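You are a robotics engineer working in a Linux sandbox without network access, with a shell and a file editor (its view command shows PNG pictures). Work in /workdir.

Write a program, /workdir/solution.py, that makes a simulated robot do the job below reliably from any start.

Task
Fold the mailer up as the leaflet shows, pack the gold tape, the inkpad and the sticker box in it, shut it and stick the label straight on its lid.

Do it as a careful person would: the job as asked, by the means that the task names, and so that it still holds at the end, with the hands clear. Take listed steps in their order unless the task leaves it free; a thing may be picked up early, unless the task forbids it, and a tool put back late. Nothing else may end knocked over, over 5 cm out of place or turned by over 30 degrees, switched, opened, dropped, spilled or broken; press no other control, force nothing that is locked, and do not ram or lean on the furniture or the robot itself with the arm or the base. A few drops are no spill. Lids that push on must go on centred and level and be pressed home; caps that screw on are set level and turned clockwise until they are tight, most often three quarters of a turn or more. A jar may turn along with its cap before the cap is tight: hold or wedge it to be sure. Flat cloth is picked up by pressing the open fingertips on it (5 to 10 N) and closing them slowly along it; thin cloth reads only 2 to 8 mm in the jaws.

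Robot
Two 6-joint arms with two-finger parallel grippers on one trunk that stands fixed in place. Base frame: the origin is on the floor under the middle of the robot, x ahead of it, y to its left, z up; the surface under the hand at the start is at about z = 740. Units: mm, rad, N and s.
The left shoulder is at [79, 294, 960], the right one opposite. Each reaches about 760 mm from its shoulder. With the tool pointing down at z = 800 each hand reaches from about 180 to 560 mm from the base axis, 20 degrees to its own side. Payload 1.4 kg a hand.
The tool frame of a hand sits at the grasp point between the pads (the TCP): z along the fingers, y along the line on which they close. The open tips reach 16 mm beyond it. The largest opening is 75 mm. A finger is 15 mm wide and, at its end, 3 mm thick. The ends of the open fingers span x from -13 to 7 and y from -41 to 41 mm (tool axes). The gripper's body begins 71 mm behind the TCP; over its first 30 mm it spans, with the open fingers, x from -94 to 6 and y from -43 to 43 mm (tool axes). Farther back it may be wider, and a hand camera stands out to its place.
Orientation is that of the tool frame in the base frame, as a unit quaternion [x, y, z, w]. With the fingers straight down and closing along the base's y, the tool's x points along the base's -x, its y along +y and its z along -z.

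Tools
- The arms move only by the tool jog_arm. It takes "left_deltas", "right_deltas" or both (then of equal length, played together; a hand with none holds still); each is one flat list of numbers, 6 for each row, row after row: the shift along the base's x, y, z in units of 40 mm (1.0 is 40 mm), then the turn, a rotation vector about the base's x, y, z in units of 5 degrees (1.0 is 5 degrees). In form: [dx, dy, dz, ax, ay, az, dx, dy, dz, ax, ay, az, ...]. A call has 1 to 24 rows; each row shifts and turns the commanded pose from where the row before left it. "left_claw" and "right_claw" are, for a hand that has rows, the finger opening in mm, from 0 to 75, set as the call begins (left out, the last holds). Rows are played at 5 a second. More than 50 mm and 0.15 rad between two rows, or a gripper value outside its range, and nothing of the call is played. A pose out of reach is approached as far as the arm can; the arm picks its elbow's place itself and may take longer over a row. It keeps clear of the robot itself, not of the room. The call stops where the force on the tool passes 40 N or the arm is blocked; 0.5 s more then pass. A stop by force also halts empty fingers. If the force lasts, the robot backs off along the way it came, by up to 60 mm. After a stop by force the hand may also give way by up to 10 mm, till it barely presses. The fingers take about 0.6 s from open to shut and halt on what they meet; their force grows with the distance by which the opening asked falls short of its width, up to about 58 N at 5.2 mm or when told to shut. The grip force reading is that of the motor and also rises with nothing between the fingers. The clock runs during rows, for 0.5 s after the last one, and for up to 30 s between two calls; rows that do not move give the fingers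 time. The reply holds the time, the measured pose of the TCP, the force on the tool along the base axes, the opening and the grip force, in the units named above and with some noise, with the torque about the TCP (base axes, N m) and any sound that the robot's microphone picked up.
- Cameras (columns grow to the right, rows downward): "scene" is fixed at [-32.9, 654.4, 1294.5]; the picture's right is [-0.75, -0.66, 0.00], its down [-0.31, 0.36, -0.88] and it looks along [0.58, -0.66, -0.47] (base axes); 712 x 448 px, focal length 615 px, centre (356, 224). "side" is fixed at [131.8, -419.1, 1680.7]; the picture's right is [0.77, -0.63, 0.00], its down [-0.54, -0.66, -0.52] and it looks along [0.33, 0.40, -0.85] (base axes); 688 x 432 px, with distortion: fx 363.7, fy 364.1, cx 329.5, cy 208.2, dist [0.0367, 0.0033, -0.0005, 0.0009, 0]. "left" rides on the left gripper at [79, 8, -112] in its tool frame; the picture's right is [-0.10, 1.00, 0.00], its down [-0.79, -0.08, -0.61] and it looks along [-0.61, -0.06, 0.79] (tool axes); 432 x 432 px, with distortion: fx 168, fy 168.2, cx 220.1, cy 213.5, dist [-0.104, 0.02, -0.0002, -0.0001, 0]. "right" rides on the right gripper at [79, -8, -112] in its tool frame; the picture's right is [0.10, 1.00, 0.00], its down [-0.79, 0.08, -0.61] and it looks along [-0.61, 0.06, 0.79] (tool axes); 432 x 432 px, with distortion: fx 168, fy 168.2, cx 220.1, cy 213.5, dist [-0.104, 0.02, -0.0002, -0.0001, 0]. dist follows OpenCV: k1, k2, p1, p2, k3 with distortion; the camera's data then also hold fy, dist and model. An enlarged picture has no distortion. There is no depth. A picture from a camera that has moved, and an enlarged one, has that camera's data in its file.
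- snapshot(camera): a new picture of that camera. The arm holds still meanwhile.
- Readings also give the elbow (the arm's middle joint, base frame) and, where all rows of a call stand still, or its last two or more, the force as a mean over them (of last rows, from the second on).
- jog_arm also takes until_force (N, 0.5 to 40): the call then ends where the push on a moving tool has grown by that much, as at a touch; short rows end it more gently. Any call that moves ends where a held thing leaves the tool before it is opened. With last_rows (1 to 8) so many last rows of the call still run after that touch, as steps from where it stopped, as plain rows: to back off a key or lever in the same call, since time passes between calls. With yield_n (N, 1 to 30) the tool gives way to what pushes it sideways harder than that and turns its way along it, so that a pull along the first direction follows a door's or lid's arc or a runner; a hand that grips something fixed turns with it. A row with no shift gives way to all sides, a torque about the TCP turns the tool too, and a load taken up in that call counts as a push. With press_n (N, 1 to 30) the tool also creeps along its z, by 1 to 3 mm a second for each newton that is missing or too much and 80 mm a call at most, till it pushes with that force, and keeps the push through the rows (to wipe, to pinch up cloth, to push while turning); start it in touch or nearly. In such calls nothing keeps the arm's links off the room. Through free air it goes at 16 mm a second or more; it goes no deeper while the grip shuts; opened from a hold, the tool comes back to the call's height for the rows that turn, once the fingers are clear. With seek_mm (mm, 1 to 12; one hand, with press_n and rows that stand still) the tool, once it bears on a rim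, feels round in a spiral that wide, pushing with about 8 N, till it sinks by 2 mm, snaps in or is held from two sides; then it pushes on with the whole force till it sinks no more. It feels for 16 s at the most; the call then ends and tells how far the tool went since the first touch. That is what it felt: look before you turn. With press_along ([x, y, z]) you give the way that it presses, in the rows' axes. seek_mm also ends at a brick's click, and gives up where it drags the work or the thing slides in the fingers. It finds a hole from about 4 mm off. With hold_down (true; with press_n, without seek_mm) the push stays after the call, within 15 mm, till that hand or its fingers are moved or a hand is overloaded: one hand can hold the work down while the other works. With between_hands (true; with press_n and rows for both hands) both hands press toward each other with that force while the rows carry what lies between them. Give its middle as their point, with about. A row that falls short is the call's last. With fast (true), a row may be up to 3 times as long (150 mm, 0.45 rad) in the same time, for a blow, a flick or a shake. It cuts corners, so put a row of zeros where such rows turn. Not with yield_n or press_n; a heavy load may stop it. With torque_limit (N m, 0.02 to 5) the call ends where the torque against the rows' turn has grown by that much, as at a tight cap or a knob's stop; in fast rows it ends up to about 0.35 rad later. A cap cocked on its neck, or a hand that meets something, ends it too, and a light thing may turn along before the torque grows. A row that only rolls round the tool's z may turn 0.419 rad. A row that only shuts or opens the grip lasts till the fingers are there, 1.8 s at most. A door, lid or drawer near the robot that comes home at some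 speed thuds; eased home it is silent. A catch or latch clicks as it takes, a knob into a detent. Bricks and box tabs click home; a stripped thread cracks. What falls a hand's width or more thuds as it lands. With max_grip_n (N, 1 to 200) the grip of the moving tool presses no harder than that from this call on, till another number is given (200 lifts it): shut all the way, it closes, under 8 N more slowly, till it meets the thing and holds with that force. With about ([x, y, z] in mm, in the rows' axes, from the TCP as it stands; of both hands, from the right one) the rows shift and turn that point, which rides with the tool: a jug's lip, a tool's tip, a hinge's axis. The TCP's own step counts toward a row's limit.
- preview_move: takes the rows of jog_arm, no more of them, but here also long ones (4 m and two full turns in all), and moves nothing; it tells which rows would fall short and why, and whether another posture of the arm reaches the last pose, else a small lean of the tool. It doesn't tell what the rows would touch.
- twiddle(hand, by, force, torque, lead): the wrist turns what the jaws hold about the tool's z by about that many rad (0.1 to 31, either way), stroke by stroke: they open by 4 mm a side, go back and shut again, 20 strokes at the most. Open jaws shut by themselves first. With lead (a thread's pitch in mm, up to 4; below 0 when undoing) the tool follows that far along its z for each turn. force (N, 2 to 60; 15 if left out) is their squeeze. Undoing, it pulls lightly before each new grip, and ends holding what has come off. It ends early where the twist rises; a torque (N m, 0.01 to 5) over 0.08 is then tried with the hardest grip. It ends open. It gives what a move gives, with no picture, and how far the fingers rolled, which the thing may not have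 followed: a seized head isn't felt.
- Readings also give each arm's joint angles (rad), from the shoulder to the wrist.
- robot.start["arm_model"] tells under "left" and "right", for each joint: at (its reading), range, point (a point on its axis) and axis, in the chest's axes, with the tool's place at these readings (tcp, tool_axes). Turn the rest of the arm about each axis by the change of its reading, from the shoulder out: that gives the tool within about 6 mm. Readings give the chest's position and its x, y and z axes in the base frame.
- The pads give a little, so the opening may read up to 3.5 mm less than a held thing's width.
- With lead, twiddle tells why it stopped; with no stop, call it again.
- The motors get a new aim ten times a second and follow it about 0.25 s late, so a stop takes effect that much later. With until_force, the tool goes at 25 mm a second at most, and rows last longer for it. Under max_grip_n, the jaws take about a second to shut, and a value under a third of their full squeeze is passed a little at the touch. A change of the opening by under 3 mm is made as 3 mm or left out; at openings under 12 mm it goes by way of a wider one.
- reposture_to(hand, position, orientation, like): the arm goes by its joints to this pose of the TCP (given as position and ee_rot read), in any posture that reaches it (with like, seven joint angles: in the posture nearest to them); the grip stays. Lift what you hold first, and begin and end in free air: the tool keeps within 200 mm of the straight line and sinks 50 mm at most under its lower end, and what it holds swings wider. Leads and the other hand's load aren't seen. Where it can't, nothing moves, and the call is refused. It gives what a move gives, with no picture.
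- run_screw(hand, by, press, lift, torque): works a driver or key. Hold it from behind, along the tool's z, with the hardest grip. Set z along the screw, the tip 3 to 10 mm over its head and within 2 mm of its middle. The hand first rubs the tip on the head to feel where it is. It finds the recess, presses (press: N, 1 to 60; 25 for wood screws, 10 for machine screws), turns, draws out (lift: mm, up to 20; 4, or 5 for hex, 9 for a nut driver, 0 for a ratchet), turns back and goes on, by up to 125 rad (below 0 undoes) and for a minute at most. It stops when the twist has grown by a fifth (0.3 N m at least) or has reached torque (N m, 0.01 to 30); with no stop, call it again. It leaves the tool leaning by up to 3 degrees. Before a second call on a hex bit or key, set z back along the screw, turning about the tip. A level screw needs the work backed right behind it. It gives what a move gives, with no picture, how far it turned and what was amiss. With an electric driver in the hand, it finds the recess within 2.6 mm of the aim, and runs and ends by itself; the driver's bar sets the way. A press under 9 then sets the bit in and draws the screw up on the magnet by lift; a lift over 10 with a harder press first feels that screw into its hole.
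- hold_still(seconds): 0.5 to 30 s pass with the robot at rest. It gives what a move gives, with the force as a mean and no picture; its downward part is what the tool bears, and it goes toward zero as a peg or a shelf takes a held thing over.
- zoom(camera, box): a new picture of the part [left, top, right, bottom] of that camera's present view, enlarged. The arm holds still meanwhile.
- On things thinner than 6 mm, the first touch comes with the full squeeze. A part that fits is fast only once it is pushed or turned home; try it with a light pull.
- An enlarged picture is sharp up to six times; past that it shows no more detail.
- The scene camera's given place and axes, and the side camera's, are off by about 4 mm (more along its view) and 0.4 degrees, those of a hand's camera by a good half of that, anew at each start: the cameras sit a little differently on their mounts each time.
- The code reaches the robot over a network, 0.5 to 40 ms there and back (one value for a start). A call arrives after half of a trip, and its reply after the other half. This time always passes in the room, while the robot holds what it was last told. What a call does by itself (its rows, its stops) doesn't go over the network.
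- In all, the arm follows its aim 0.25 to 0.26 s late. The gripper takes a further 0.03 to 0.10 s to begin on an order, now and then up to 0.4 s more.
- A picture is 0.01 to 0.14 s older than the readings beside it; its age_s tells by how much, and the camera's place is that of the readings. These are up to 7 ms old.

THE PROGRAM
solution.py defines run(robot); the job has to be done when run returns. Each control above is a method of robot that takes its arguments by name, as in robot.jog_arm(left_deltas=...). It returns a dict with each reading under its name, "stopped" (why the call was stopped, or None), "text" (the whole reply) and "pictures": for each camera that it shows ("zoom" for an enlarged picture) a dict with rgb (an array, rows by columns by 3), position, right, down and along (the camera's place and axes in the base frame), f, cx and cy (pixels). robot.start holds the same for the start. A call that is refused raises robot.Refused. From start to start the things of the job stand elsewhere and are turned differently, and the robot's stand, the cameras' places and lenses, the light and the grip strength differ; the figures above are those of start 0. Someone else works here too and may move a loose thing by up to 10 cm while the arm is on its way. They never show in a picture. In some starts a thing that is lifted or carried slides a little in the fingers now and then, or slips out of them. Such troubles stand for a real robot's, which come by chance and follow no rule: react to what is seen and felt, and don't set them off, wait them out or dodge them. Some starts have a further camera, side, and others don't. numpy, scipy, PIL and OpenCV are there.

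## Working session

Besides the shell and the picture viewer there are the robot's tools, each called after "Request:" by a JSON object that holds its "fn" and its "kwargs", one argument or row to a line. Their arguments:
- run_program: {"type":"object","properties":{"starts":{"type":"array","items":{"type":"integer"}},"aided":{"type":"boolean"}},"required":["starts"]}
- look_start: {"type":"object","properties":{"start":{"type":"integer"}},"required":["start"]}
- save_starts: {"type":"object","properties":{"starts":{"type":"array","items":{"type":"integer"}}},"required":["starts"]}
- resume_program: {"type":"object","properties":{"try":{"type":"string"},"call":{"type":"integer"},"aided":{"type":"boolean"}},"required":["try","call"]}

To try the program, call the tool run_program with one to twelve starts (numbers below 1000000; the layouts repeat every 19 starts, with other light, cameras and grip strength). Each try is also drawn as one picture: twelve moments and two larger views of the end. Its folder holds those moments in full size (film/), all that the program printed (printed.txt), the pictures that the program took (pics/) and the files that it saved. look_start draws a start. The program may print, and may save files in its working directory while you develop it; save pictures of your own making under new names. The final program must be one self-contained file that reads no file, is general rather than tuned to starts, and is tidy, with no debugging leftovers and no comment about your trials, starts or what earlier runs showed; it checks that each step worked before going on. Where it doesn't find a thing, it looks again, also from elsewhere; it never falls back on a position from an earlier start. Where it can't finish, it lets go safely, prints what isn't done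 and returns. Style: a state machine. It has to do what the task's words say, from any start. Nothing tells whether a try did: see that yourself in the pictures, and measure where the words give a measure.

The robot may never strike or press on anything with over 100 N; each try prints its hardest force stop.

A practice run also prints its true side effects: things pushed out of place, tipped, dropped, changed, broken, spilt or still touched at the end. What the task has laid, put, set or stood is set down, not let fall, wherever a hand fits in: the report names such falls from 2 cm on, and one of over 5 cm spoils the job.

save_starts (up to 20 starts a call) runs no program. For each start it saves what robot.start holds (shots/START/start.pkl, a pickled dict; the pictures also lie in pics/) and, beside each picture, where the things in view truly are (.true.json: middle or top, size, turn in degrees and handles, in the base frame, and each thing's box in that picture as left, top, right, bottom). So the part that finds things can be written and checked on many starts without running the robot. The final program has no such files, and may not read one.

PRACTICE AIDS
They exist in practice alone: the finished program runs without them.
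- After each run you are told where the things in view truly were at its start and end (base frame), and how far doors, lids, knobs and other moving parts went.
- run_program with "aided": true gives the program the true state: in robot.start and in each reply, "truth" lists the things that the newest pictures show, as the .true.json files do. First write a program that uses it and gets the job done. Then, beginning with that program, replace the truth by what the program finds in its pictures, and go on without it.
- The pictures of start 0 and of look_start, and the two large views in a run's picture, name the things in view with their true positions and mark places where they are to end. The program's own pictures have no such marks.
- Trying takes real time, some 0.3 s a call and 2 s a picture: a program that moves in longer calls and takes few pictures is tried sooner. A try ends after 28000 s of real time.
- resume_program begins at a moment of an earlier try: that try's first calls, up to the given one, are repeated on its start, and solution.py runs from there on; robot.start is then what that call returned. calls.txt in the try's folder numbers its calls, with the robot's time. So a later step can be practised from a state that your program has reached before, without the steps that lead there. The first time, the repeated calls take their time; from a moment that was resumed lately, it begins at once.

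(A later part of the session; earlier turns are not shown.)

```bash
cd /workdir && cat src/j_main.py && cat src/i_finish.py
```

```text
# ---------------------------------------------------------------- the state machine

State = namedtuple("State", "action following fallback creases", defaults=((),))
TRIES = 4


class Job(Finishing):
    """Goes from state to state. After trouble it lets go, looks again and takes up the work at a fallback state."""

    def states(self):
        """For each state: what it does, which comes next, which after trouble, and the creases that it bends."""
        left, right = self.rig.arms
        return {"survey": State(self.survey, "arrange", "survey"),
                "arrange": State(self.arrange, "raise walls", "arrange"),
                "raise walls": State(self.raise_walls, "front wall", "arrange", ["front", "back"]),
                "front wall": State(self.set_front, "back wall", "front wall", ["front"]),
                "back wall": State(self.set_back, "left ears", "back wall", ["back"]),
                "left ears": State(partial(self.fold_ears, left), "left wall", "left ears", ears_of(left)),
                "left wall": State(partial(self.roll, left), "left tab", "left ears", strip_of(left)),
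                "left tab": State(partial(self.latch, left), "right ears", "left ears", strip_of(left)),
                "right ears": State(partial(self.fold_ears, right), "right wall", "right ears", ears_of(right)),
                "right wall": State(partial(self.roll, right), "right tab", "right ears", strip_of(right)),
                "right tab": State(partial(self.latch, right), "find goods", "right ears", strip_of(right)),
                "find goods": State(partial(self.seek, left, GOODS), "turn box", "find goods"),
                "turn box": State(self.turn_box, "first good", "find goods"),
                "first good": State(self.pack, "second good", "first good"),
                "second good": State(self.pack, "third good", "second good"),
                "third good": State(self.pack, "left wing", "third good"),
                "left wing": State(partial(self.fold_wing, left), "right wing", "left wing", ["left wing"]),
                "right wing": State(partial(self.fold_wing, right), "place box", "right wing", ["right wing"]),
                "place box": State(partial(self.make_room, self.plan_ending, -2), "flap", "place box"),
                "flap": State(self.twist_flap, "lid", "place box", ["flap"]),
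                "lid": State(self.shut, "peel label", "left wing", ["flap", "lid"]),
                "peel label": State(self.peel_label, "lay label", "peel label"),
                "lay label": State(self.lay_label, "smooth label", "lay label"),
                "smooth label": State(self.smooth_label, "done", "smooth label")}

    def recover(self, creases):
        """Lets go of the card, takes both hands aside and looks at the mailer anew."""
        for arm in self.rig.arms:
            with suppress(Trouble):
                self.rig.press(arm, np.zeros(3), rows=2)
                if not arm.cargo:
                    self.rig.grip(arm, max(arm.width + 12, 30) if arm.width < 50 else arm.claw, max_grip_n=200)
                self.rig.withdraw(arm, 35, 5, 60)
        self.mailer.expect("back", self.mailer.angle("back") + self.mailer.angle("floor"), 5)
        self.mailer.expect("floor", 0, 0.5)
        if "feeder" in self.room.blocks:
            for arm in self.rig.arms:
                with suppress(Trouble):
                    self.stand_by(arm)
            for name in creases:                                # they have sprung back, or were left half bent
                self.mailer.expect(name, 0.6 * self.mailer.angle(name) + 5, 22)
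            self.look(*self.rig.arms, slid=15)

    def give_up(self, undone):
        """Puts back what a hand still carries and tells what is left to do."""
        for arm in self.rig.arms:
            if arm.cargo:
                with suppress(Exception):
                    self.room.travel(arm, self.way_back[0].frame)
                    self.rig.move(arm, *(key.frame for key in self.way_back), speed=40)
                    arm.cargo = []
                    self.ungrip(arm, arm.width + 20, 60)
        print("Not done: " + ", ".join(undone))

    def work(self, name="survey"):
        states = self.states()
        while name != "done":
            state, self.room.wary = states[name], 4 * self.failures[name]
            if self.entering(name): return  #DEV
            try:
                state.action()
                name = state.following
            except Exception as trouble:
                print("%s: %s" % (name, trouble))
                log('TROUBLE', trace())  #DEV
                with suppress(Exception):
                    self.recover(state.creases)
                self.failures[name] += 1
                if self.failures[name] == TRIES:
                    return self.give_up(list(states)[list(states).index(name):])
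                name = state.fallback


def run(robot):
    Job(robot).work()


# ---------------------------------------------------------------- packing, shutting and labelling

LID_TOP = 52.5


class Finishing(Folding):
    """The steps that fill the box, shut it and label it."""

    @staticmethod
    def round_thing(foot, yaw, lean, short):
        """The hand frame with level jaws round a low thing that stands at a point, at or short of its middle."""
        t = frame(foot, turn(yaw * DEG * Z) @ pointing(0, (-lean, 0)))
        return shifted(t @ frame(-6 * X), 3 * Z) @ frame((9 - lean / 12 + short) * vec(np.cos(lean * DEG), 0, -np.sin(lean * DEG)))

    def plan_pick(self, arm, name):
        """Grips one of the goods across its flats, leaning the hand as far as the reach calls for."""
        thing = self.room.blocks[name].frame
        on_table = thing[2, 3] < BOARD_TOP
        foot = thing[:3, 3] - (GOODS_HEIGHT / 2 - 3 * on_table) * Z
        ahead = np.arctan2(*(foot - arm.points[0])[1::-1]) / DEG

        def keys_for(yaw, lean, short, width):
            t = self.round_thing(foot, yaw, lean, short)
            return [Key(shifted(t, 28 * Z), width), Key(t, width), Key(shifted(t, 68 * Z), GOODS[name])]

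        square = name != "gold tape"
        yaws = ahead + wrapped(heading(thing) / DEG - ahead, 10) + np.arange(-90, 61, 10)
        askew = abs(wrapped(yaws - heading(thing) / DEG, 90)) * square
        stances = [(lean, 0) for lean in (0, 10, 18, 24, 30, 35, 39, 43)] + [(43, 2 + 3 * square), (43, 4 + 7 * square)] * int(on_table)
        options = [(off / 7 + abs(yaw - ahead + 20) / 60 + abs(lean - 18) / 12 + short / 2 + (28 - spare) / 6,
                    (yaw, lean, short, GOODS[name] + spare))
                   for yaw, off in zip(yaws, askew) if off < 35 for lean, short in stances
                   if arm.solve(self.round_thing(foot, yaw, lean, short)) is not None for spare in (28, 18)]
        return self.room.choose(arm, keys_for, sorted(options), (name, "board", "table", "floor"), self.room.other(arm), 5)

    def plan_drag(self, arm, name):
        """Sets the closed fingertips on one of the goods, or in the tape's hole, and draws it toward the shoulder."""
        thing = self.room.blocks[name].frame
        top, low = carry(thing, GOODS_HEIGHT / 2 * Z), 8 * np.linalg.norm(thing[:2, 2]) - 4
        way, force = unit((arm.points[0] - top) * [1, 1, 0]), int(name != "gold tape")

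        def keys_for(roll, lean, length):
            axes = pointing(np.arctan2(-way[1], -way[0]) / DEG + roll, lean * way[:2])
            return [Key(frame(top + near * way + up * Z, axes), 0, -push * Z)
                    for near, up, push in ((0, 25, 0), (0, low, force), (length, low, force), (length, 60, 0))]

        return self.room.choose(arm, keys_for, around((-90, 180, 0, 1), (30, 5, 2, 6), (55, 10, 2, 0)), (name, "board", "table"),
                                self.room.other(arm), 5)

    def is_handy(self, arm, name):
        """Whether one of the goods lies flat and can be gripped."""
        return self.room.blocks[name].frame[2, 2] > 0.99 and merit_of(self.plan_pick, arm, name) > -np.inf

    def fetch(self, arm, name):
        """Draws one of the goods onto the board if it has tipped over the far edge or lies too far off."""
        for _ in range(3):
            if self.is_handy(arm, name):
                return
            self.sight(arm, name, self.plan_drag)
            plan = self.plan_drag(arm, name)
            self.reach(plan)
            self.rig.settle(arm, within=2, tries=2)
            self.follow(plan, plan.keys[1:2], 20, 1)
            self.W(arm, 0)  #DEV
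            self.follow(plan, plan.keys[2:3], 25, 1)
            self.W(arm, 0)  #DEV
            self.follow(plan, plan.keys[3:], 60)
            self.rig.grip(arm, 75)
            self.spy(arm, name, plan.keys[2].frame[:3, 3]) or self.seek(arm, [name])

    def slot(self, name, taken):
        """The first free place for one of the goods in a row across the box."""
        places = np.arange(-64, 71 - GOODS[name]) + GOODS[name] / 2
        return max(places, key=lambda y: min([7] + [abs(y - at) - (GOODS[name] + GOODS[other]) / 2 for other, at in taken.items()]))

    def plan_lay(self, arm, name, slot, lean, short):
        """Lowers one of the goods into its slot. The hand may lean a little less than when it took hold."""
        def keys_for(x, y, yaw, tip):
            foot = carry(self.mailer.frame, [x, y, CARD - 1 + GOODS[name] / 2 * np.sin(tip * DEG)])
            t = self.round_thing(foot, yaw + heading(self.mailer.frame) / DEG, lean - tip, short)
            return [Key(shifted(t, up * Z), GOODS[name] + 8) for up in (66, 30, 0)]

        options = around((-3, 3, 1, 1), (slot, 4, 1 if slot > -40 else 0, 1), (-90, 8, 1, 1), (np.clip(lean - 30, 0, 8), 4, 0, 2))
        return self.room.choose(arm, keys_for, options, ("floor", "board", *GOODS), enough=3)

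    def plan_taking(self, arm, name):
        """How one of the goods would be gripped, or drawn nearer, with the box out of the way. Notes how the hand will lean."""
        with self.mailer.supposing({"place": vec(0, -2000, 0)}):
            handy = self.is_handy(arm, name)
            plan = self.plan_pick(arm, name) if handy else self.plan_drag(arm, name)
        self.stances[name] = plan.option[1:3] if handy else (35, 0)
        return plan

    def beside_box(self, plan):
        """A plan, rated by the room that the box leaves for it."""
        card = np.vstack(list(self.room.card().values()))
        return plan._replace(merit=max(min(shape.distance(card) for shape in plan.shapes) - 3, -3))

    def turn_box(self):
        """Turns the box end on to the arm that packs, whose wrist then passes the lid. The far goods go in first."""
        (arm, other), slots = self.rig.arms, dict(self.packed)
        takings = [self.plan_taking(arm, name) for name in GOODS if name in self.room.blocks]
        self.order = [name for name in self.order or sorted(GOODS, key=self.stances.get, reverse=True) if name not in slots]
        for name in self.order:
            slots[name] = self.slot(name, slots)
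        self.make_room(lambda: [self.plan_lay(arm, name, slots[name], *self.stances[name]) for name in self.order]
                       + [self.beside_box(plan) for plan in takings], 2 - self.room.wary, other, 40)
        self.park(other)

    def lies_at(self, name):
        """The frame of one of the goods in that of the box."""
        return inverse(self.mailer.frame) @ self.room.blocks[name].frame

    def is_packed(self, name):
        """Whether one of the goods lies in the box, and clear of where the wings and the flap come down if it can be helped."""
        local = self.lies_at(name)
        outline = FIGURES[name].outlines[0] @ local[:2, :2].T + local[:2, 3]
        log('lies', local[:2, 3], abs(outline).max(0))  #DEV
        if (abs(outline) < vec(44, 76) + self.room.wary).all():
            self.packed[name] = local[1, 3]
            del self.room.blocks[name]
        return name in self.packed

    def spy(self, arm, name, near):
        return self.find(name, [self.close_up(arm.name, near, 130)], near, 45)

    def sight(self, arm, name, plan_for):
        """Hovers over one of the goods till that is seen to stay in its place."""
        for _ in range(4):
            before = self.room.blocks[name].frame[:3, 3]
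            self.room.travel(arm, plan_for(arm, name).keys[-1].frame, 75)
            if not self.spy(arm, name, before):
                self.seek(arm, [name])
            elif np.linalg.norm(self.room.blocks[name].frame[:3, 3] - before) < 20:
                return
        raise Trouble("the %s is not where it was seen" % name)

    def check_hold(self, arm, name):
        if arm.width < 10:
            arm.cargo = []
            raise Trouble("the %s has slipped out of the fingers" % name)

    def pick(self, arm, name):
        self.fetch(arm, name)
        self.sight(arm, name, self.plan_pick)
        self.fetch(arm, name)
        plan = self.plan_pick(arm, name)
        self.reach(plan)
        self.rig.settle(arm, within=2, tries=2)
        self.follow(plan, plan.keys[1:2], 35, 1)
        self.rig.grip(arm, 0, 7, max_grip_n=14)
        thing, self.stances[name], self.way_back = self.room.blocks.pop(name), plan.option[1:3], plan.keys[:0:-1]
        arm.cargo = [(inverse(plan.keys[1].frame) @ thing.frame, *thing.solid())]
        self.rig.move(arm, plan.keys[2].frame, speed=80)
        log(name, 'width', arm.width, vec(*plan.option))  #DEV
        self.check_hold(arm, name)

    def lay(self, arm, name):
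        slot = self.slot(name, self.packed)
        self.room.travel(arm, self.plan_lay(arm, name, slot, *self.stances[name]).keys[0].frame, speed=150)
        self.check_hold(arm, name)
        self.look(arm, slid=3)
        plan = self.plan_lay(arm, name, slot, *self.stances[name])
        self.room.travel(arm, plan.keys[0].frame, speed=60)
        self.rig.settle(arm, within=1.5, tries=2)
        self.rig.move(arm, plan.keys[-1].frame, speed=40, rest=1)
        self.W(arm, 0)  #DEV
        self.check_hold(arm, name)
        place = arm.hand() @ arm.cargo.pop()[0]
        self.room.blocks[name] = Block(place, (GOODS[name], GOODS[name], GOODS_HEIGHT), 2)
        self.rig.grip(arm, GOODS[name] + 12, max_grip_n=200)
        self.rig.move(arm, plan.keys[0].frame, speed=60)
        self.find(name, [self.close_up(arm.name, place[:3, 3], 110)], place[:3, 3], 30)

    def pack(self):
        """Puts the next of the goods in the box. After trouble, the box may have to make room first."""
        arm, name = self.left, next(name for name in self.order if name not in self.packed)
        if not arm.cargo:
            if name not in self.room.blocks:
                self.peer_in(arm, name) or self.seek(arm, [name])
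            if self.is_packed(name):
                return
        if self.room.wary and (arm.cargo or (abs(self.lies_at(name)[:2, 3]) > (52, 91)).any()):
            self.turn_box()
        if not arm.cargo:
            self.pick(arm, name)
        self.lay(arm, name)
< truncated lines 279-310 >
...le})

            return [key(start, 30, 40), key(start, 30), *map(key, np.linspace(start, twisted, 5)),
                    *(push(angle, 3.4) for angle in np.linspace(twisted + 5, 148 + 6 * (start > 60), 5)), push(110, 2), key(twisted, 30), key(twisted, 30, 40)]

        return self.room.choose(arm, keys_for, around((50, 5, 1, 2), (154, 6, 1, 1), (82, 8, 1, 0)), (name,), enough=4)

    def plan_ending(self):
        """All the work that is done after the box has been moved for the last time."""
        works = [self.plan_labelling(*self.corner), self.plan_twist(self.right)]
        for lid in (0, 7):
            with self.mailer.supposing({"flap": 77 + lid / 2, "lid": lid, "right wing": 88}):
                works.append(self.plan_shut(self.left))
        return works

    def gauge_wing(self, arm):
        self.gauge([arm.name + " wing"], [30, arm.side * 80, 105], self.rig.arms)
        return self.mailer.angle(arm.name + " wing")

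    def fold_wing(self, arm):
        name, other = arm.name + " wing", self.rig.other(arm)
        self.stand_by(arm)
        least = 84 + 4 * min(self.failures["lid"], 1) - self.room.wary
        if self.mailer.angle(name) > 45 and self.gauge_wing(arm) >= least + self.room.wary:
            return
        if arm is self.right:
            self.corner = self.plan_peel(arm).option[:2]
        place = self.place_for(lambda: self.with_grip(self.plan_wing(arm)) + (self.plan_ending() if arm is self.right else []))[0]
        with self.mailer.supposing({"place": place}):
            shapes = self.plan_wing(arm).shapes
        self.grip_front(other, place, shapes)
        self.reach(self.plan_wing(arm))
        self.look(arm, other, slid=4)
        plan = self.plan_wing(arm)
        self.reach(plan)
        self.rig.settle(arm, within=1.5, tries=2)
        self.follow(plan, plan.keys[1:3], 50, 2)
        self.follow(plan, plan.keys[3:7], 70)
        self.S('twisted', arm)  #DEV
        self.drive(plan, plan.keys[7:12], 8)
        self.robot.hold_still(seconds=8)
        self.S('held', arm)  #DEV
        self.follow(plan, plan.keys[12:], 70)
        self.ungrip(other)
        self.stand_by(other)
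        self.belief.loosen("lid", 1.5)
        self.mailer.expect(name, 86, 8)
        self.look(arm, other, slid=5)
        self.gauge_wing(arm)
        self.check_angle(name, least)

    def plan_twist(self, arm):
        """Takes the flap by its edge and turns it over, while pressing the box on the board."""
        def keys_for(y, out, most):
            def key(angle, width, push=(0, 0, 0)):
                return self.lid_key(arm, "flap", 224, y, out, width, push, flap=angle)

            first = key(self.mailer.angle("flap"), 36)
            return [first._replace(frame=first.frame @ frame(-40 * Z)), first, first._replace(width=0),
                    *(key(angle, 0, (2.2, 0, -4)) for angle in np.linspace(first.angles["flap"] + 8, most, 5))]

        return self.room.choose(arm, keys_for, around((40, 8, 1, 1), (36, 6, 3, 2), (79, 5, 2, 0)), ("flap",), enough=4)

    def twist_flap(self):
        """The hand that holds the flap tells better than the pictures how the lid then stands."""
        arm = self.right
        plan = self.approach(lambda: self.plan_twist(arm))
        crease = inverse(plan.keys[-1].frame) @ self.lid_key(arm, "lid", 202.3, 40, 0, 0).frame
        self.follow(plan, plan.keys[1:3], 60, 3)
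        self.follow(plan, plan.keys[3:], 70, 1)
        self.mailer.expect("flap", plan.keys[-1].angles["flap"] - 2, 4)
        self.belief.loosen("lid", 4)
        self.look(arm, self.rig.other(arm), slid=5)
        self.check_grip(arm)
        self.belief["lid"][0] += self.swung("lid", self.lid_key(arm, "lid", 202.3, 40, 0, 0).frame, arm.hand() @ crease)
        log('lid by hand %.1f' % self.mailer.angle("lid"))  #DEV

    def plan_shut(self, arm):
        """Pushes the flap on down with one open finger, pinches it against the lid and cranks that over the box."""
        start, lid = self.mailer.angle("flap"), self.mailer.angle("lid")

        def keys_for(y, out, most):
            keys = []
            for angle in np.linspace(start, 108, 3):
                t = self.pose(arm, self.spot(arm, "flap", {"flap": angle}, 229, y, 0), -90, 0, out, pitch=-lid)
                t = self.against(t, 0, "flap", {"flap": angle})[0] @ frame(arm.side * 20 * Y)
                keys.append(Key(t, 40, self.toward(arm, (1.5, 0, -6.5)) * (angle > start), {"flap": angle}))
            keys.insert(0, keys[0]._replace(frame=shifted(keys[0].frame, 15 * Z)))
            for angle in (lid, *np.linspace(lid + 6, most, 5)):
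                x, push = (191, (0.5, 0, -6)) if angle == lid else (186, (0, 0, -4))
                key = self.lid_key(arm, "lid", x, y, out, 26, push, flap=125, lid=angle)
                keys.append(key._replace(frame=key.frame @ frame(-arm.side * (26 - CARD) / 2 * Y)))
            return keys + [keys[-1]._replace(frame=keys[-1].frame @ frame(-38 * Z), push=0 * Z)]

        return self.room.choose(arm, keys_for, around((25, 8, 2, 2), (30, 5, 2, 3), (66, 2, 1, 0)), ("flap", "lid"), enough=4)

    def plan_press(self, arm, angle, others):
        """Takes over the lid with the closed fingertips and presses it down."""
        def keys_for(y, yaw, out):
            def key(lid, push, above=0):
                t = self.pose(arm, self.spot(arm, "lid", {"lid": lid}, 180, y, 0), yaw, 5, out)
                return Key(shifted(self.against(t, 0, "lid", {"lid": lid})[0], above * Z), 0, -push * Z, {"lid": lid})

            return [key(angle, 0, 18), key(angle, 0), key(angle + 4, 3), key(90, 5)]

        return self.room.choose(arm, keys_for, around((45, 8, 2, 3), (-45, 20, 2, 2), (25, 5, 2, 3)), ("lid", "flap"), others, 6)

    def shut(self):
        """Takes the bent flap over from the other hand and brings the lid down with the flap inside the front wall."""
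        arm, other = self.rig.arms
        plan = self.plan_shut(arm)
        self.reach(plan)
        self.follow(plan, [plan.keys[1], plan.keys[1]._replace(push=self.toward(arm, (1, 0, -5.5)))], 30, 1)
        self.rig.press(other, np.zeros(3), rows=2)
        self.rig.grip(other, 28)
        self.rig.withdraw(other, 50)
        self.S('handed', arm)  #DEV
        self.drive(plan, plan.keys[2:5], 10, 30)
        self.S('118', arm); self.W(arm, 0)  #DEV
        if not -14 < (arm.hand() - plan.keys[4].frame)[2, 3] < 8:
            raise Trouble("the finger has slipped on the flap")
        before = self.mailer.frame
        self.mailer.expect("flap", 122, 15)
        self.stand_by(other)
        self.look(other, arm, slid=6)
        if gap(before, self.mailer.frame)[0] > 14:
            raise Trouble("the box has slid from under the finger")
        self.check_angle("flap", 98)
        self.follow(plan, plan.keys[5:-1], 60, 1)
        self.S('cranked')  #DEV
        angle = plan.keys[-1].angles["lid"]
        self.mailer.expect("lid", angle, 4)
        self.look(other, slid=6)
        if self.mailer.angle("lid") < 55:
            self.follow(plan, plan.keys[-3:3:-1], 60, 3)
            self.mailer.expect("lid", 0, 8)
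            raise Trouble("the lid has caught on a wall")
        press = self.plan_press(other, self.mailer.angle("lid"), self.room.other(other))
        self.reach(press)
        self.follow(press, press.keys[1:3], 25)
        self.S('taken over')  #DEV
        self.rig.press(arm, np.zeros(3))
        self.rig.withdraw(arm, 70, speed=40)
        self.S('out')  #DEV
        self.follow(press, press.keys[3:], 20, 2)
        self.S('down')  #DEV
        self.rig.press(other, -12 * Z, rest=10)
        self.S('pressed')  #DEV
        self.let_go(other)
        self.rig.withdraw(other, 0, 60)
        for name in ("lid", "flap"):
            self.mailer.expect(name, 89, 3)
        self.look(arm, other, slid=6)
        self.check_angle("lid", 83)

    @staticmethod
    def on_corner(arm, end, out, dip, shift=(0, 0, 0)):
        """In a label's frame, the hand that holds one of its near corners, bent up by dip."""
        axes = turn(-90 * DEG * Y) @ pointing(-90 * arm.side, (0, arm.side * out))
        return frame([-9.3, 37 * end, 0], turn(dip * DEG * Y)) @ frame(vec(-9.4, 0, 0) + shift, axes)

    def plan_peel(self, arm):
        """Takes a corner that overhangs the feeder and rolls it up, so that the label peels off along its length.

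        The hold has to suit laying the label on the lid as well."""
        label = self.room.blocks["label"].frame

        def keys_for(end, out, dip):
            deeper, lower = 18.7 * (1 - np.cos(min(dip, 44) * DEG)), max(0, 18.7 * np.sin(dip * DEG) - 8)
            keys = [Key(label @ self.on_corner(arm, end, out, dip, shift), 26)
                    for shift in ((-30, 0, -lower), (deeper, 0, -lower), (deeper, 0, 0))]
            for roll, y, z in ((0, 0, 0), (16, 0, 1), (28, 3, 12), (28, 12, 32), (28, 24, 52), (28, 34, 70), (20, 36, 88)):
                peeled = frame([0, -end * y, z]) @ about(26 * end * Y, end * roll * DEG * X)
                keys.append(Key(label @ peeled @ self.on_corner(arm, end, out, dip), 0))
            return keys

        holds = [(cost + np.clip(5 - merit_of(self.plan_labelling, *hold), 0, 14), hold) for cost, hold in around((1, 2, 1, 0), (20, 10, 4, 1))]
        options = sorted((cost + more, (*hold, *dip)) for cost, hold in holds for more, dip in around((23, 6, 0, 5)))
        return self.room.choose(arm, keys_for, options, ("label",), enough=5)

    def peel_label(self):
        arm, near = self.right, self.room.blocks["label"].frame[:3, 3]
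        self.stand_by(self.left)
        self.hover(arm, near + [-10, 0, 75], 10, 15)
        if not self.find("label", [self.close_up(arm.name, near, 110)], near, 40):
            self.seek(arm, ["label"])
        plan = self.plan_peel(arm)
        log('peel', vec(*plan.option), '%.1f' % plan.merit)  #DEV
        self.reach(plan)
        self.rig.settle(arm, within=1.5, tries=2)
        self.follow(plan, plan.keys[1:3], 30, 1)
        self.rig.settle(arm, within=1.5, tries=2)
        self.follow(plan, plan.keys[3:4], 30, 3)
        for key in plan.keys[4:]:
            self.follow(plan, [key], 25, 1)
            log('peel lag %.0f' % gap(arm.hand(), arm.goal())[0])  #DEV
            if gap(arm.hand(), arm.goal())[0] > 26:
                raise Trouble("the label does not peel off")
        if self.gauge_label(self.room.blocks["label"].frame, 3, arm)[1] > 0.7:
            raise Trouble("the label has stayed on the feeder")
        self.corner, self.way_back = plan.option[:2], plan.keys[:2:-1]
        del self.room.blocks["label"]
        arm.cargo = [(inverse(self.on_corner(arm, *self.corner, 0)), *hull((-25, -28, 28, -43, 43), (2, -28, 28, -43, 43)))]
        self.L('peeled', arm)  #DEV

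    def plan_stick(self, arm, end, out):
        """Sets the label's far edge on the lid, lowers the rest round that edge and draws the finger out from under it."""
        label = self.mailer.frame @ frame([2, 0, LID_TOP])

        def keys_for(dip):
            keys = [Key(label @ frame(up * Z) @ about(28 * X, tilt * DEG * Y) @ about(37 * end * Y, -end * tilt / 5 * DEG * X)
                        @ self.on_corner(arm, end, out, dip - tilt), 0) for up, tilt in ((30, dip), (9, dip), (0, dip), (0, dip / 2), (0, 0))]
            free = label @ self.on_corner(arm, end, out, dip, (0, 0, 6))
            return keys + [Key(free, 12), Key(shifted(free, self.toward(arm, (-30, 0, 3))), 12)]

        return self.room.choose(arm, keys_for, around((22, 4, 0, 5)), ("lid", "flap", "front"), enough=5)

    def plan_dabs(self, arm, spots, others):
        """Presses on some spots of the lid with the closed fingertips."""
        def keys_for(yaw, out):
            return [Key(self.pose(arm, vec(x, arm.side * y, LID_TOP + up), yaw, -3, out), 0, -push * Z)
                    for k, (x, y) in enumerate(spots) for up, push in ((7 if k else 30, 0), (2, 0), (0, 4), (0, 4), (7, 0))]

        return self.room.choose(arm, keys_for, around((-80, 20, 0, 3), (8, 8, 1, 3)), ("lid",), others, 8)

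    def plan_labelling(self, end, out):
        """Laying the label on the shut lid, rated also by the room that is left for tacking it there."""
        with self.mailer.supposing({"flap": 89, "lid": 89, "right wing": 88}):
            stick = self.plan_stick(self.right, end, out)
            return stick._replace(merit=min(stick.merit, self.plan_dabs(self.left, [(3, -5 * end)], stick.shapes[4:]).merit))

    def gauge_label(self, expected, within, *arms):
        """By how many degrees the label is turned from a frame, and how clearly some hands' cameras show it about there."""
        views = [self.close_up(arm.name, expected[:3, 3], 100) for arm in arms]
        place, fit = FIGURES["label"].find(views, expected[:3, 3], within, heading(expected) / DEG, within)
        self.found("label", views, expected, within, place, fit, [(0, fit, 0)])  #DEV
        log('label off', (inverse(expected) @ place)[:3, 3], '%.1f' % (heading(inverse(expected) @ place) / DEG))  #DEV
        return abs(heading(inverse(expected) @ place)) / DEG, fit

    def check_label(self, most):
        """Takes both hands aside and makes sure that the label lies on the lid, turned by some degrees at most."""
        for arm in self.rig.arms:
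            self.stand_by(arm)
        self.look(*self.rig.arms, slid=3)
        turned, fit = self.gauge_label(self.mailer.frame @ frame(LID_TOP * Z), 20, *self.rig.arms)
        if fit < 0.3 or turned > most:
            raise Trouble("the label does not lie straight on the lid")

    def lay_label(self):
        """Lays the label on the lid and tacks it there with the other hand before letting go."""
        (other, arm), (end, out) = self.rig.arms, self.corner
        if arm.cargo:
            self.stand_by(other)
            self.approach(lambda: self.plan_stick(arm, end, out), other)
            arm.cargo = []
            plan = self.plan_stick(arm, end, out)
            self.follow(plan, plan.keys[1:2], 30)
            self.rig.settle(arm)
            self.L('hover', arm)  #DEV
            self.follow(plan, plan.keys[2:5], 15, 1)
            dab = self.plan_dabs(other, [(3, -5 * end)], plan.shapes[4:])
            self.reach(dab)
            self.follow(dab, dab.keys[1:4], 25, 1)
            self.L('dabbed', arm)  #DEV
            self.follow(plan, plan.keys[5:6], 30, 2)
            self.follow(plan, plan.keys[6:], 15, 1)
            self.L('out', arm)  #DEV
        self.check_label(45)

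    def smooth_label(self):
        """Presses the label on all over, row by row."""
        arm, end = self.left, self.corner[0]
        for spots in np.split(lattice((19, -19, 3), (-35 * end, 35 * end, 6)), 3):
            dab = self.plan_dabs(arm, spots, self.room.other(arm))
            self.reach(dab)
            self.follow(dab, dab.keys, 40)
            self.look(*self.rig.arms, slid=3)
        self.check_label(8)
        self.L('end', arm)  #DEV
```

```bash
cd /workdir && sed -n 49,110p runs/103_start122/log.txt | cut -c1-420; ls runs/103_start122/pics | sed -n 1,400p | awk -F_ '$1>=305 && $1<=380' | tr '\n' ' '
```

```text
== left_ears 252 t 498
#256 saw 0.87   at [381,139,0] err [0,-1.9,-0.2]
#257 gauge left front ear -4.0 0.08 true -5.6
#257 gauge left back ear 2.0 0.13 true -1.1
place [355,20,-12] 3.1
#267 saw 0.83   at [357,24,-12] err [0.1,-0.1,-0.3]
#280 bent 142 F 1.4 back=71 LBE=139 [356,23,753,-12,0]
#296 bent 149 F 1.3 LFE=148 LBE=82 [356,23,753,-12,0]
#301 saw 0.88 LFE=88  at [356,23,-12] err [0.7,-0.3,-0.3]
#302 gauge left front ear 88.0 0.15 true 88.2
#302 gauge left back ear 82.0 0.15 true 82.3
#306 righted front=90 lid=4 RBE=-1 [356,23,756,-12,3]
== left_wall 308 t 622
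#313 under front=77 [358,24,769,-12,13]
#317 saw 0.88 front=88 LO=4  at [353,20,-12] err [1.1,-1.3,-0.4]
#321 astride LBE=92 LO=90 LT=54 LI=40 [354,17,753,-12,0]
#323 D LT=66 LI=37 [354,17,753,-12,0]
   ! 324 stopped in row 4 (left hand): the held thing left the tool; the commanded pose is now the measured one
#326 E LBE=94 LT=70 LI=71 [354,17,753,-12,0]
#331 saw 0.90  LBE=94(90) LI=71(32) at [354,17,-12] err [-0.5,-0.8,-0.1]
back 78 front 85
#337 saw 0.80 front=85 lid=6 LBE=89 LO=87 LT=78 RW=-7 LFE=89(94) LT=78(67) LI=71(33) RW=-7(0) at [345,19,-19] err [-0.5,-0.1,0.2]
== left_tab 337 t 664
#339 forked LT=90 LI=69 [342,18,753,-16,0]
#342 pinched LO=90 LT=70 LI=110 [345,17,754,-17,0]
   ! 343 the left forearm leant on something, up to 19 N
   ! 343 heard: click
   ! 343 stopped in row 10 (left hand): the arm was blocked; the commanded pose is now the measured one
TROUBLE <run_path>.Trouble: a move was stopped in row 10 (left hand): the arm was blocked; the commanded pose is now the measured one latch:2287 follow:1400 glide:443 play:428 send:350 take_up:363
   ! 344 the left forearm leant on something, up to 6 N
#357 saw 0.92 LT=80 LI=99 RW=-1 LFE=89(95) LT=80(68) LI=99(42) at [348,12,-18] err [0.6,-1.6,-0.3]
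== left_ears1 357 t 695
#359 saw 0.89  LFE=89(95) LT=80(68) LI=99(42) at [348,12,-18] err [0.9,-1.7,-0.5]
#360 gauge left front ear 88.0 0.03 true 89.4
#360 gauge left back ear -6.0 0.00 true None
place [380,50,-12] -6.9
plan plan_bend l [12,0,0] room -5 card 4
plan plan_bend l [0,0,0] room -5 card 4
plan plan_bend l [12,0,0] room -5 card 4
#371 saw 0.75 front=89 LFE=89(97) LT=80(68) LI=99(41) at [376,52,-12] err [-0.6,1.2,-0.2]
#377 righted front=92 LW=4 [377,50,757,-13,4]
== left_wall1 379 t 771
#383 under back=91 [383,58,781,-12,2]
#387 saw 0.72  LFE=89(95) LO=90(5) LI=99(38) at [374,51,-12] err [-0.1,0.2,-0.3]
#391 astride LW=1 [374,51,755,-12,2]
#393 D  [374,51,755,-12,2]
#395 E  [374,51,755,-12,2]
#400 saw 0.88  LT=80(68) LI=99(26) at [373,51,-12] err [0.5,0.5,0.2]
back 89 front 91
== left_tab1 401 t 804
#403 forked lid=1 [373,51,753,-12,0]
TROUBLE <run_path>.Trouble: the inner wall does not go down latch:2282
#414 saw 0.92  LT=80(56) LI=99(50) at [373,51,-12] err [0.3,-2.1,-0.2]
== left_ears2 414 t 822
#416 saw 0.89  LT=80(56) LI=99(50) at [373,51,-12] err [0.3,-2,-0.4]
#417 gauge left front ear -30.0 0.02 true 89.4
#417 gauge left back ear 38.0 0.00 true None
place [380,50,-12] -6.7
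plan plan_bend l [-12,0,12] room -4 card 4
plan plan_bend l [0,0,6] room -5 card 4
plan plan_bend l [-12,0,12] room -4 card 4
#428 saw 0.82  LT=80(54) LI=99(49) at [378,52,-12] err [0,0.6,-0.1]
317_left.json 317_left.png 334_left.json 334_left.png 337_zoom.json 337_zoom.png 338_left.json 338_left.png 339_right.json 339_right.png 340_zoom.json 340_zoom.png 344_left.json 344_left.png 352_left.json 352_left.png 355_zoom.json 355_zoom.png 356_right.json 356_right.png 360_left.json 360_left.png 362_left.json 362_left.png 365_left.json 365_left.png 369_zoom.json 369_zoom.png 370_right.json 370_right.png 376_zoom.json 376_zoom.png 377_left.json 377_left.png 379_left.json 379_left.png 
```

```bash
cd /workdir && cat src/e_room.py && cat tools/env.py tools/at.py && sed -n 338,346p runs/103_start122/calls.txt | cut -c1-250
```

```text
# ---------------------------------------------------------------- room to move in

def lattice(*spans):
    """All points of a grid, each axis given as (from, to, count)."""
    return np.stack(np.meshgrid(*[np.linspace(*span) for span in spans]), -1).reshape(-1, len(spans))


def skin(corners, pitch):
    """Points all over a solid that is made of stacked rectangles."""
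    points = []
    for a, b in zip(corners.reshape(-1, 4, 3), corners.reshape(-1, 4, 3)[1:]):
        for level in np.linspace(a, b, int(abs(b - a).max() / pitch) + 2):
            for i, j in ((0, 1), (1, 3), (3, 2), (2, 0)):
                points += list(np.linspace(level[i], level[j], int(abs(level[j] - level[i]).max() / pitch) + 1, False))
    return vec(*points)


def cloud_of(name):
    low, high = PANELS[name].outline.min(0), PANELS[name].outline.max(0)
    grid = lattice(*[(a, b, int((b - a) / 8) + 2) for a, b in zip(low, high)], (CARD / 2, CARD / 2, 1))
    corners = np.c_[PANELS[name].outline, np.full(len(PANELS[name].outline), CARD / 2)]
    return np.vstack([RIMS[name][0], corners, grid[PANELS[name].covers(grid)]])


SKINS = [skin(corners, pitch) for (_, corners), pitch in zip(BODY + 2 * FINGER, [22] * 4 + [7, 12, 18] * 2)]
CLOUDS = {name: cloud_of(name) for name in PANELS}
BALL_RADII = vec(72, 72, 62, 51, 42, 42, 42, 38, 38, 38)        # from the elbow along the forearm and the wrist motor
FINGERTIPS = (4, 5, 7, 8, 10)
Key = namedtuple("Key", "frame width push angles", defaults=(np.zeros(3), None))
Plan = namedtuple("Plan", "arm keys shapes merit option")


@lru_cache(64)
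def card_cloud(base, angles):
    frames = panel_frames(np.frombuffer(base).reshape(4, 4), dict(angles))
    return {name: carry(frames[name], CLOUDS[name]) for name in PANELS}


def around(*spans):
    """Options and their costs, cheapest first. Each span is (liked value, step, steps down, steps up)."""
    counts = lattice(*[(-down, up, down + up + 1) for _, _, down, up in spans])
    costs = 0.35 * (abs(counts) ** 1.4).sum(1)
    liked, steps = vec(*spans).T[:2]
    return [(costs[k], liked + steps * counts[k]) for k in np.argsort(costs, kind="stable")]


def merit_of(plan_for, *arguments):
    """How good a plan would be."""
    try:
        return plan_for(*arguments).merit
    except Trouble:
        return -np.inf


class Shape:
    """The space that an arm takes up in one posture: truly, or as the robot reckons it when it keeps clear of itself."""

    def __init__(self, arm, q, width, truly=True):
        t, axes, joints = arm.linkage(q + arm.error(q, 0)) if truly else arm.chain(q)
        self.posture, self.hand = (arm, q.copy(), width), t if truly else t @ frame(TIP * Z)
        self.solids = arm.solids(self.hand, width)
        self.skin = np.vstack([carry(t, points) for (t, _, _), points in zip(self.solids, SKINS)])
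        self.stem = self.skin[carry(inverse(self.hand), self.skin)[:, 2] < -20]
        for t, planes, corners in arm.cargo * truly:
            self.solids.append((self.hand @ t, planes, corners))
            self.skin = np.vstack([self.skin, carry(self.hand @ t, skin(corners, 15))])
        wrist = carry(self.hand, [-44, 0, -188])
        elbow = joints[2] + 45 * cross(unit(joints[3] - joints[2]), axes[2])
        self.balls = np.vstack([np.linspace(elbow, joints[3], 7), wrist + np.outer([0, 35, 66], arm.side * axes[4])])

    @cached_property
    def reckoned(self):
        return Shape(*self.posture, False)

    def distance(self, points, skip=()):
        """About how far the nearest of some points is from the arm; below zero inside it."""
        least = (np.linalg.norm(points[::4, None] - self.balls, axis=2) - BALL_RADII).min()
        local = carry(inverse(self.hand), points)
        points = points[(abs(local - [10, 0, -105]) < [150, 110, 155]).all(1)]
        for k, (t, planes, _) in enumerate(self.solids):
            if k not in skip and len(points):
                planes = planes @ inverse(t)
                least = min(least, (planes[:, :3] @ points.T + planes[:, 3:]).max(0).min())
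        return min(least, 45)

    def clearance(self, other):
        links = (np.linalg.norm(self.balls[:, None] - other.balls, axis=2) - BALL_RADII[:, None] - BALL_RADII).min() - 3
        return min(self.distance(other.skin), other.distance(self.skin), links)

    def apart(self, other):
        """The room to spare toward the other arm."""
        room = self.clearance(other) - 9
        return room if room > 33 else min(room, self.reckoned.clearance(other.reckoned) - 13)


class Block:
    """A box that the arms keep away from."""

    def __init__(self, place, size, margin):
        self.frame, self.half, self.margin = place, vec(*size) / 2, margin

    def solid(self):
        x, y, z = self.half
        return hull((-z, -x, x, -y, y), (z, -x, x, -y, y))

    def distances(self, points):
        beyond = abs(carry(inverse(self.frame), points)) - self.half
        return np.linalg.norm(np.maximum(beyond, 0), axis=-1) + np.minimum(beyond.max(-1), 0)


class Room:
    """Tells how much room a posture leaves, and finds clear ways."""

    def __init__(self, rig, mailer):
        self.rig, self.mailer, self.random = rig, mailer, np.random.default_rng(0)
        self.hasty, self.wary = False, 0                        # only few options are tried; more room is sought
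        self.blocks = {"trunk": Block(frame([-60, 0, 435]), (400, 1000, 870), 16)}
        for arm in rig.arms:
            self.blocks[arm.name + " shoulder"] = Block(frame(arm.points[0]), (90, 90, 120), 10)

    def card(self, angles=None):
        """Points all over each panel, with some creases at other angles than now."""
        angles = {**self.mailer.angles(), **(angles or {})}
        return card_cloud(self.mailer.frame.tobytes(), tuple(angles.items()))

    def gaps(self, shape, card, touch=(), others=()):
        """The room to spare toward each thing. The fingers may meet the things named in touch."""
        gaps = {}
        for name, block in self.blocks.items():
            points = shape.skin if name not in touch else shape.balls if name == "label" else shape.stem
            gaps[name] = min(block.distances(points).min(), block.distances(shape.balls[2:]).min() - 40) - block.margin
        if gaps["trunk"] < 60:
            gaps["trunk"] = min(gaps["trunk"], self.blocks["trunk"].distances(shape.reckoned.skin).min() - 27)
        spared = [points for name, points in card.items() if name not in touch]
        touched = [points for name, points in card.items() if name in touch]
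        if spared:
            gaps["card"] = shape.distance(np.vstack(spared))
        if touched:
            gaps["work"] = shape.distance(np.vstack(touched), FINGERTIPS)
        if others:
            gaps["other arm"] = min(map(shape.apart, others))
        return gaps

    def other(self, arm):
        other = self.rig.other(arm)
        return [Shape(other, other.aim, other.claw)] + [Shape(other, other.sent, other.claw)] * int(other.push.any())

    def spare(self, arm, keys, touch=(), others=(), floor=-np.inf):
        """The least room along some key poses, and the arm's shapes there. Gives up below a floor."""
        q, least, shapes = None, np.inf, []
        number = -1  #DEV
        for key in keys:
            number += 1  #DEV
            q = arm.solve(key.frame, q)
            if q is None:
                self.tight = "reach", number  #DEV
                return -np.inf, []
            shapes.append(Shape(arm, q, key.width))
            pushed = q + arm.strain(q, key.push)
            gaps = self.gaps(shapes[-1], self.card(key.angles), touch, others)
            gaps["joints"] = 100 * (min(arm.room(q), arm.room(pushed) + 0.06) - 0.1)
            if np.linalg.norm(key.push) > 2:
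                shapes.append(Shape(arm, pushed, key.width))
                gaps["aim"] = min(map(shapes[-1].apart, others), default=np.inf)
            if min(gaps.values()) < least: self.tight = min(gaps, key=gaps.get), number  #DEV
            least = min(least, *gaps.values())
            if least <= floor:
                break
        return least, shapes

    def choose(self, arm, keys_for, options, touch=(), others=(), enough=8):
        """Of options in the order of their cost, the one that best combines low cost with room."""
        best, choice, enough = -16, None, enough + self.wary
        for cost, option in options[:7 + 2 * self.wary if self.hasty else 200]:
            if enough - cost <= best:
                break
            keys = keys_for(*option)
            room, shapes = self.spare(arm, keys, touch, others, best + cost)
            if min(room, enough) - cost > best and room > -6:
                best, choice = min(room, enough) - cost, Plan(arm, keys, shapes, room - cost, option)
                said = option, room, self.tight  #DEV
        if choice is None:
            if self.hasty: raise Trouble("hasty")  #DEV
            r = [(float(np.round(self.spare(arm, keys_for(*o), touch, others)[0])), self.tight, vec(*o).round().tolist()) for _, o in options[:40]]; log("no plan", keys_for.__qualname__.split(".")[-3], arm.name[0], r[:1], max(r, default=0))  #DEV
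            raise Trouble("the %s hand has no room for this" % arm.name)
        if (DRY > 1 or said[1] < 0) and not self.hasty: log("plan", keys_for.__qualname__.split(".")[-3], arm.name[0], vec(*said[0]), "room %.0f" % said[1], *said[2])  #DEV
        return choice

    def lies_free(self):
        """The room between the card and the other things, and between its floor and the board's edge."""
        card, board = self.card(), self.blocks["board"]
        inside = (board.half - abs(carry(inverse(board.frame), card["floor"])))[:, :2].min()
        points = np.vstack(list(card.values()))
        return min(inside, *(block.distances(points).min() - block.margin for name, block in self.blocks.items()
                             if name not in ("board", "table")))

    def best_place(self, plan_works, places):
        """Of some places that the mailer can slide to, the one that best suits some pieces of work."""
        now, least, best, choice = self.mailer.belief["place"].copy(), min(self.lies_free(), 8), -np.inf, None
        for cost, place in places:
            if 6 + self.wary - cost <= best:
                break
            try:
                self.hasty = True
                for share in (1, 0.7, 0.4):
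                    with self.mailer.supposing({"place": now + share * (place - now)}):
                        if self.lies_free() < least:
                            raise Trouble("something is in the way")
                with self.mailer.supposing({"place": place}):
                    merit = min(6 + self.wary, *(work.merit for work in plan_works())) - cost
                if merit > best:
                    best, choice = merit, place
            except Trouble:
                continue
            finally:
                self.hasty = False
        log("place", choice, "%.1f" % best)  #DEV
        return now if choice is None else choice

    def way(self, arm, q, width, extra=0):
        """Postures along a clear way from the arm's last aim to another one. It may be tight only near its ends."""
        card, other = self.card(), self.other(arm)
        ends = [Shape(arm, posture, width) for posture in (arm.aim, q)]
        rooms = [self.gaps(end, card, (), other) for end in ends]

        def clear(posture):
            shape = Shape(arm, posture, width)
            grown = [0.2 * max(gap(shape.hand, end.hand)[0] - 25, 0) - 1.5 for end in ends]
            return all(room >= min(10 + extra, rooms[0][name] + grown[0], rooms[1][name] + grown[1])
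                       for name, room in self.gaps(shape, card, (), other).items())

        def passable(a, b):
            hands = [arm.chain(a + (b - a) * share)[0] for share in (0, 0.5, 1)]
            distance, angle = np.add(gap(*hands[:2]), gap(*hands[1:]))
            postures = list(np.linspace(b, a, int(distance / 14 + angle / 0.14) + 1, False))
            return all(map(clear, postures[::4] + postures[2::4] + postures[1::2]))

        if passable(arm.aim, q):
            return [arm.aim, q]
        trees = [[arm.aim]], [[q]]                              # clear ways that lead from either end
        for attempt in range(400):
            tree, wild = trees[attempt % 2], attempt >= 16
            stops = tree[self.random.integers(len(tree)) * wild]
            back, up = self.random.uniform(0, 80, 2) if wild else [12 * (attempt // 2 + 1)] * 2
            scatter, spin = self.random.uniform(-1, 1, (2, 3)) * [[100], [0.5]] * wild * self.random.uniform()
            hand = arm.linkage(stops[-1] + arm.error(stops[-1], 0))[0]
            stop = arm.solve(shifted(hand @ frame(-back * Z, turn(spin)), up * Z + scatter), stops[-1])
            if stop is not None and passable(stops[-1], stop):
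                tree.append(stops + [stop])
                facing = trees[1 - attempt % 2]
                for rest in facing[-1], min(facing, key=lambda way: np.linalg.norm(way[-1] - stop)):
                    if passable(stop, rest[-1]):
                        return (tree[-1] + rest[::-1])[::-1 if attempt % 2 else 1]
        raise Trouble("the %s hand has no clear way" % arm.name)

    def paced(self, arm, stops, width, speed):
        """Joint rows along a way. The joints trail unequally, so the rows are short where there is little room."""
        def length(a, b):
            parts = arm.levers(a) * (b - a)[:, None]
            return max(np.linalg.norm(parts.sum(0)), 1.5 * np.linalg.norm(parts[3:].sum(0)), 240 * abs(b - a).max())

        card, other = self.card(), self.other(arm)
        postures = np.vstack([np.linspace(a, b, int(length(a, b) / 15) + 1, False) for a, b in zip(stops, stops[1:])] + stops[-1:])
        rooms = [min(self.gaps(Shape(arm, posture, width), card, (), other).values()) for posture in postures]
        times = np.cumsum([0] + [length(a, b) / np.clip(5.5 * min(rooms[k:k + 5]), 45, speed) + 1e-6
                                 for k, (a, b) in enumerate(zip(postures, postures[1:]))])
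        ticks = np.linspace(0, times[-1], int(5 * times[-1]) + 2)
        return list(np.transpose([np.interp(ticks, times, joint) for joint in postures.T]))

    def travel(self, arm, target, claw=None, speed=220, extra=0):
        """Brings the fingertips through free air to a frame."""
        q, claw = arm.solve(target), arm.claw if claw is None else claw
        if q is None:
            raise Trouble("the %s hand cannot reach %s" % (arm.name, target[:3, 3].round()))
        before, *during = (min(self.gaps(Shape(arm, arm.aim, width), self.card()).values())
                           for width in np.linspace(arm.claw, claw, 4))
        at_once = min(during) >= min(before - 1, 5)
        width = claw if at_once else arm.claw
        rows = [arm.aim] * int(at_once * abs(claw - arm.claw) / 25) + self.paced(arm, self.way(arm, q, width, extra), width, speed)
        rows[-1:-1] = [q + share * (rows[-2] - q) for share in (0.4, 0.12)]
        late = 0 if at_once else len(rows) // 2
        if late:
            self.rig.play({arm: rows[:late + 1]}, None, 0, {arm: np.zeros(3)})
        self.rig.play({arm: rows[late:]}, {arm: claw}, 1, {arm: np.zeros(3)})
        if arm.adrift:
            self.rig.anchor(arm)
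        else:
            self.rig.learn_drag(arm)
import glob,sys
_src=''.join(open(f).read() for f in sorted(glob.glob('/workdir/src/[a-z]_*.py')))+open('/workdir/src/dev.py').read()+open('/workdir/exp/common.py').read()
open('/tmp/envsrc.py','w').write(_src)
exec(compile(_src,'/tmp/envsrc.py','exec'),globals())
def load(f): return undump(open(f,'rb').read(),None)
def lastrun(): return sorted(glob.glob('/workdir/runs/*/'))[-1]
def tile(ims,cols,out='/tmp/m.png'):
    H=max(i.shape[0] for i in ims);W=max(i.shape[1] for i in ims);M=np.zeros((H*((len(ims)+cols-1)//cols),W*cols,3),'u1')
    for k,i in enumerate(ims):M[k//cols*H:k//cols*H+i.shape[0],k%cols*W:k%cols*W+i.shape[1]]=i
    cv2.imwrite(out,M)
def start_of(n):
    st=pickle.load(open(f'/workdir/shots/{n}/start.pkl','rb'));T={}
    for f in glob.glob(f'/workdir/shots/{n}/pics/*.true.json'):
        d=json.load(open(f))
        for t in (d if isinstance(d,list) else d['things']): T[t['name']]=t
    return st,T
fr = lambda t: frame(t['centre'], turn(Z * (t['yaw'] + 90) * DEG))
#!/usr/bin/env python3
"""at.py cols width run call... [run call...]: montage of the pictures taken at some calls"""
import sys,glob,subprocess,re
out=[]
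for a in sys.argv[3:]:
    if not a.isdigit():
        d='/workdir/runs/'+a; pics=[p for p in sorted(glob.glob(d+'/pics/*.png'),key=lambda p:int(p.split('/')[-1].split('_')[0])) if '/000_' not in p]
        calls=[int(l.split()[0].strip(':')) for l in open(d+'/calls.txt') if re.search('snapshot|zoom',l)]
    else: out.append(pics[calls.index(int(a))])
subprocess.run(['/workdir/tools/mont.py','/tmp/m.png',*sys.argv[1:3],*out])
338 668.9 s jog_arm
339 668.9 s snapshot
340 670.2 s jog_arm
341 671.8 s jog_arm
342 671.8 s snapshot
343 674.8 s jog_arm
344 675.8 s jog_arm
345 677.1 s jog_arm
346 678.8 s jog_arm
```

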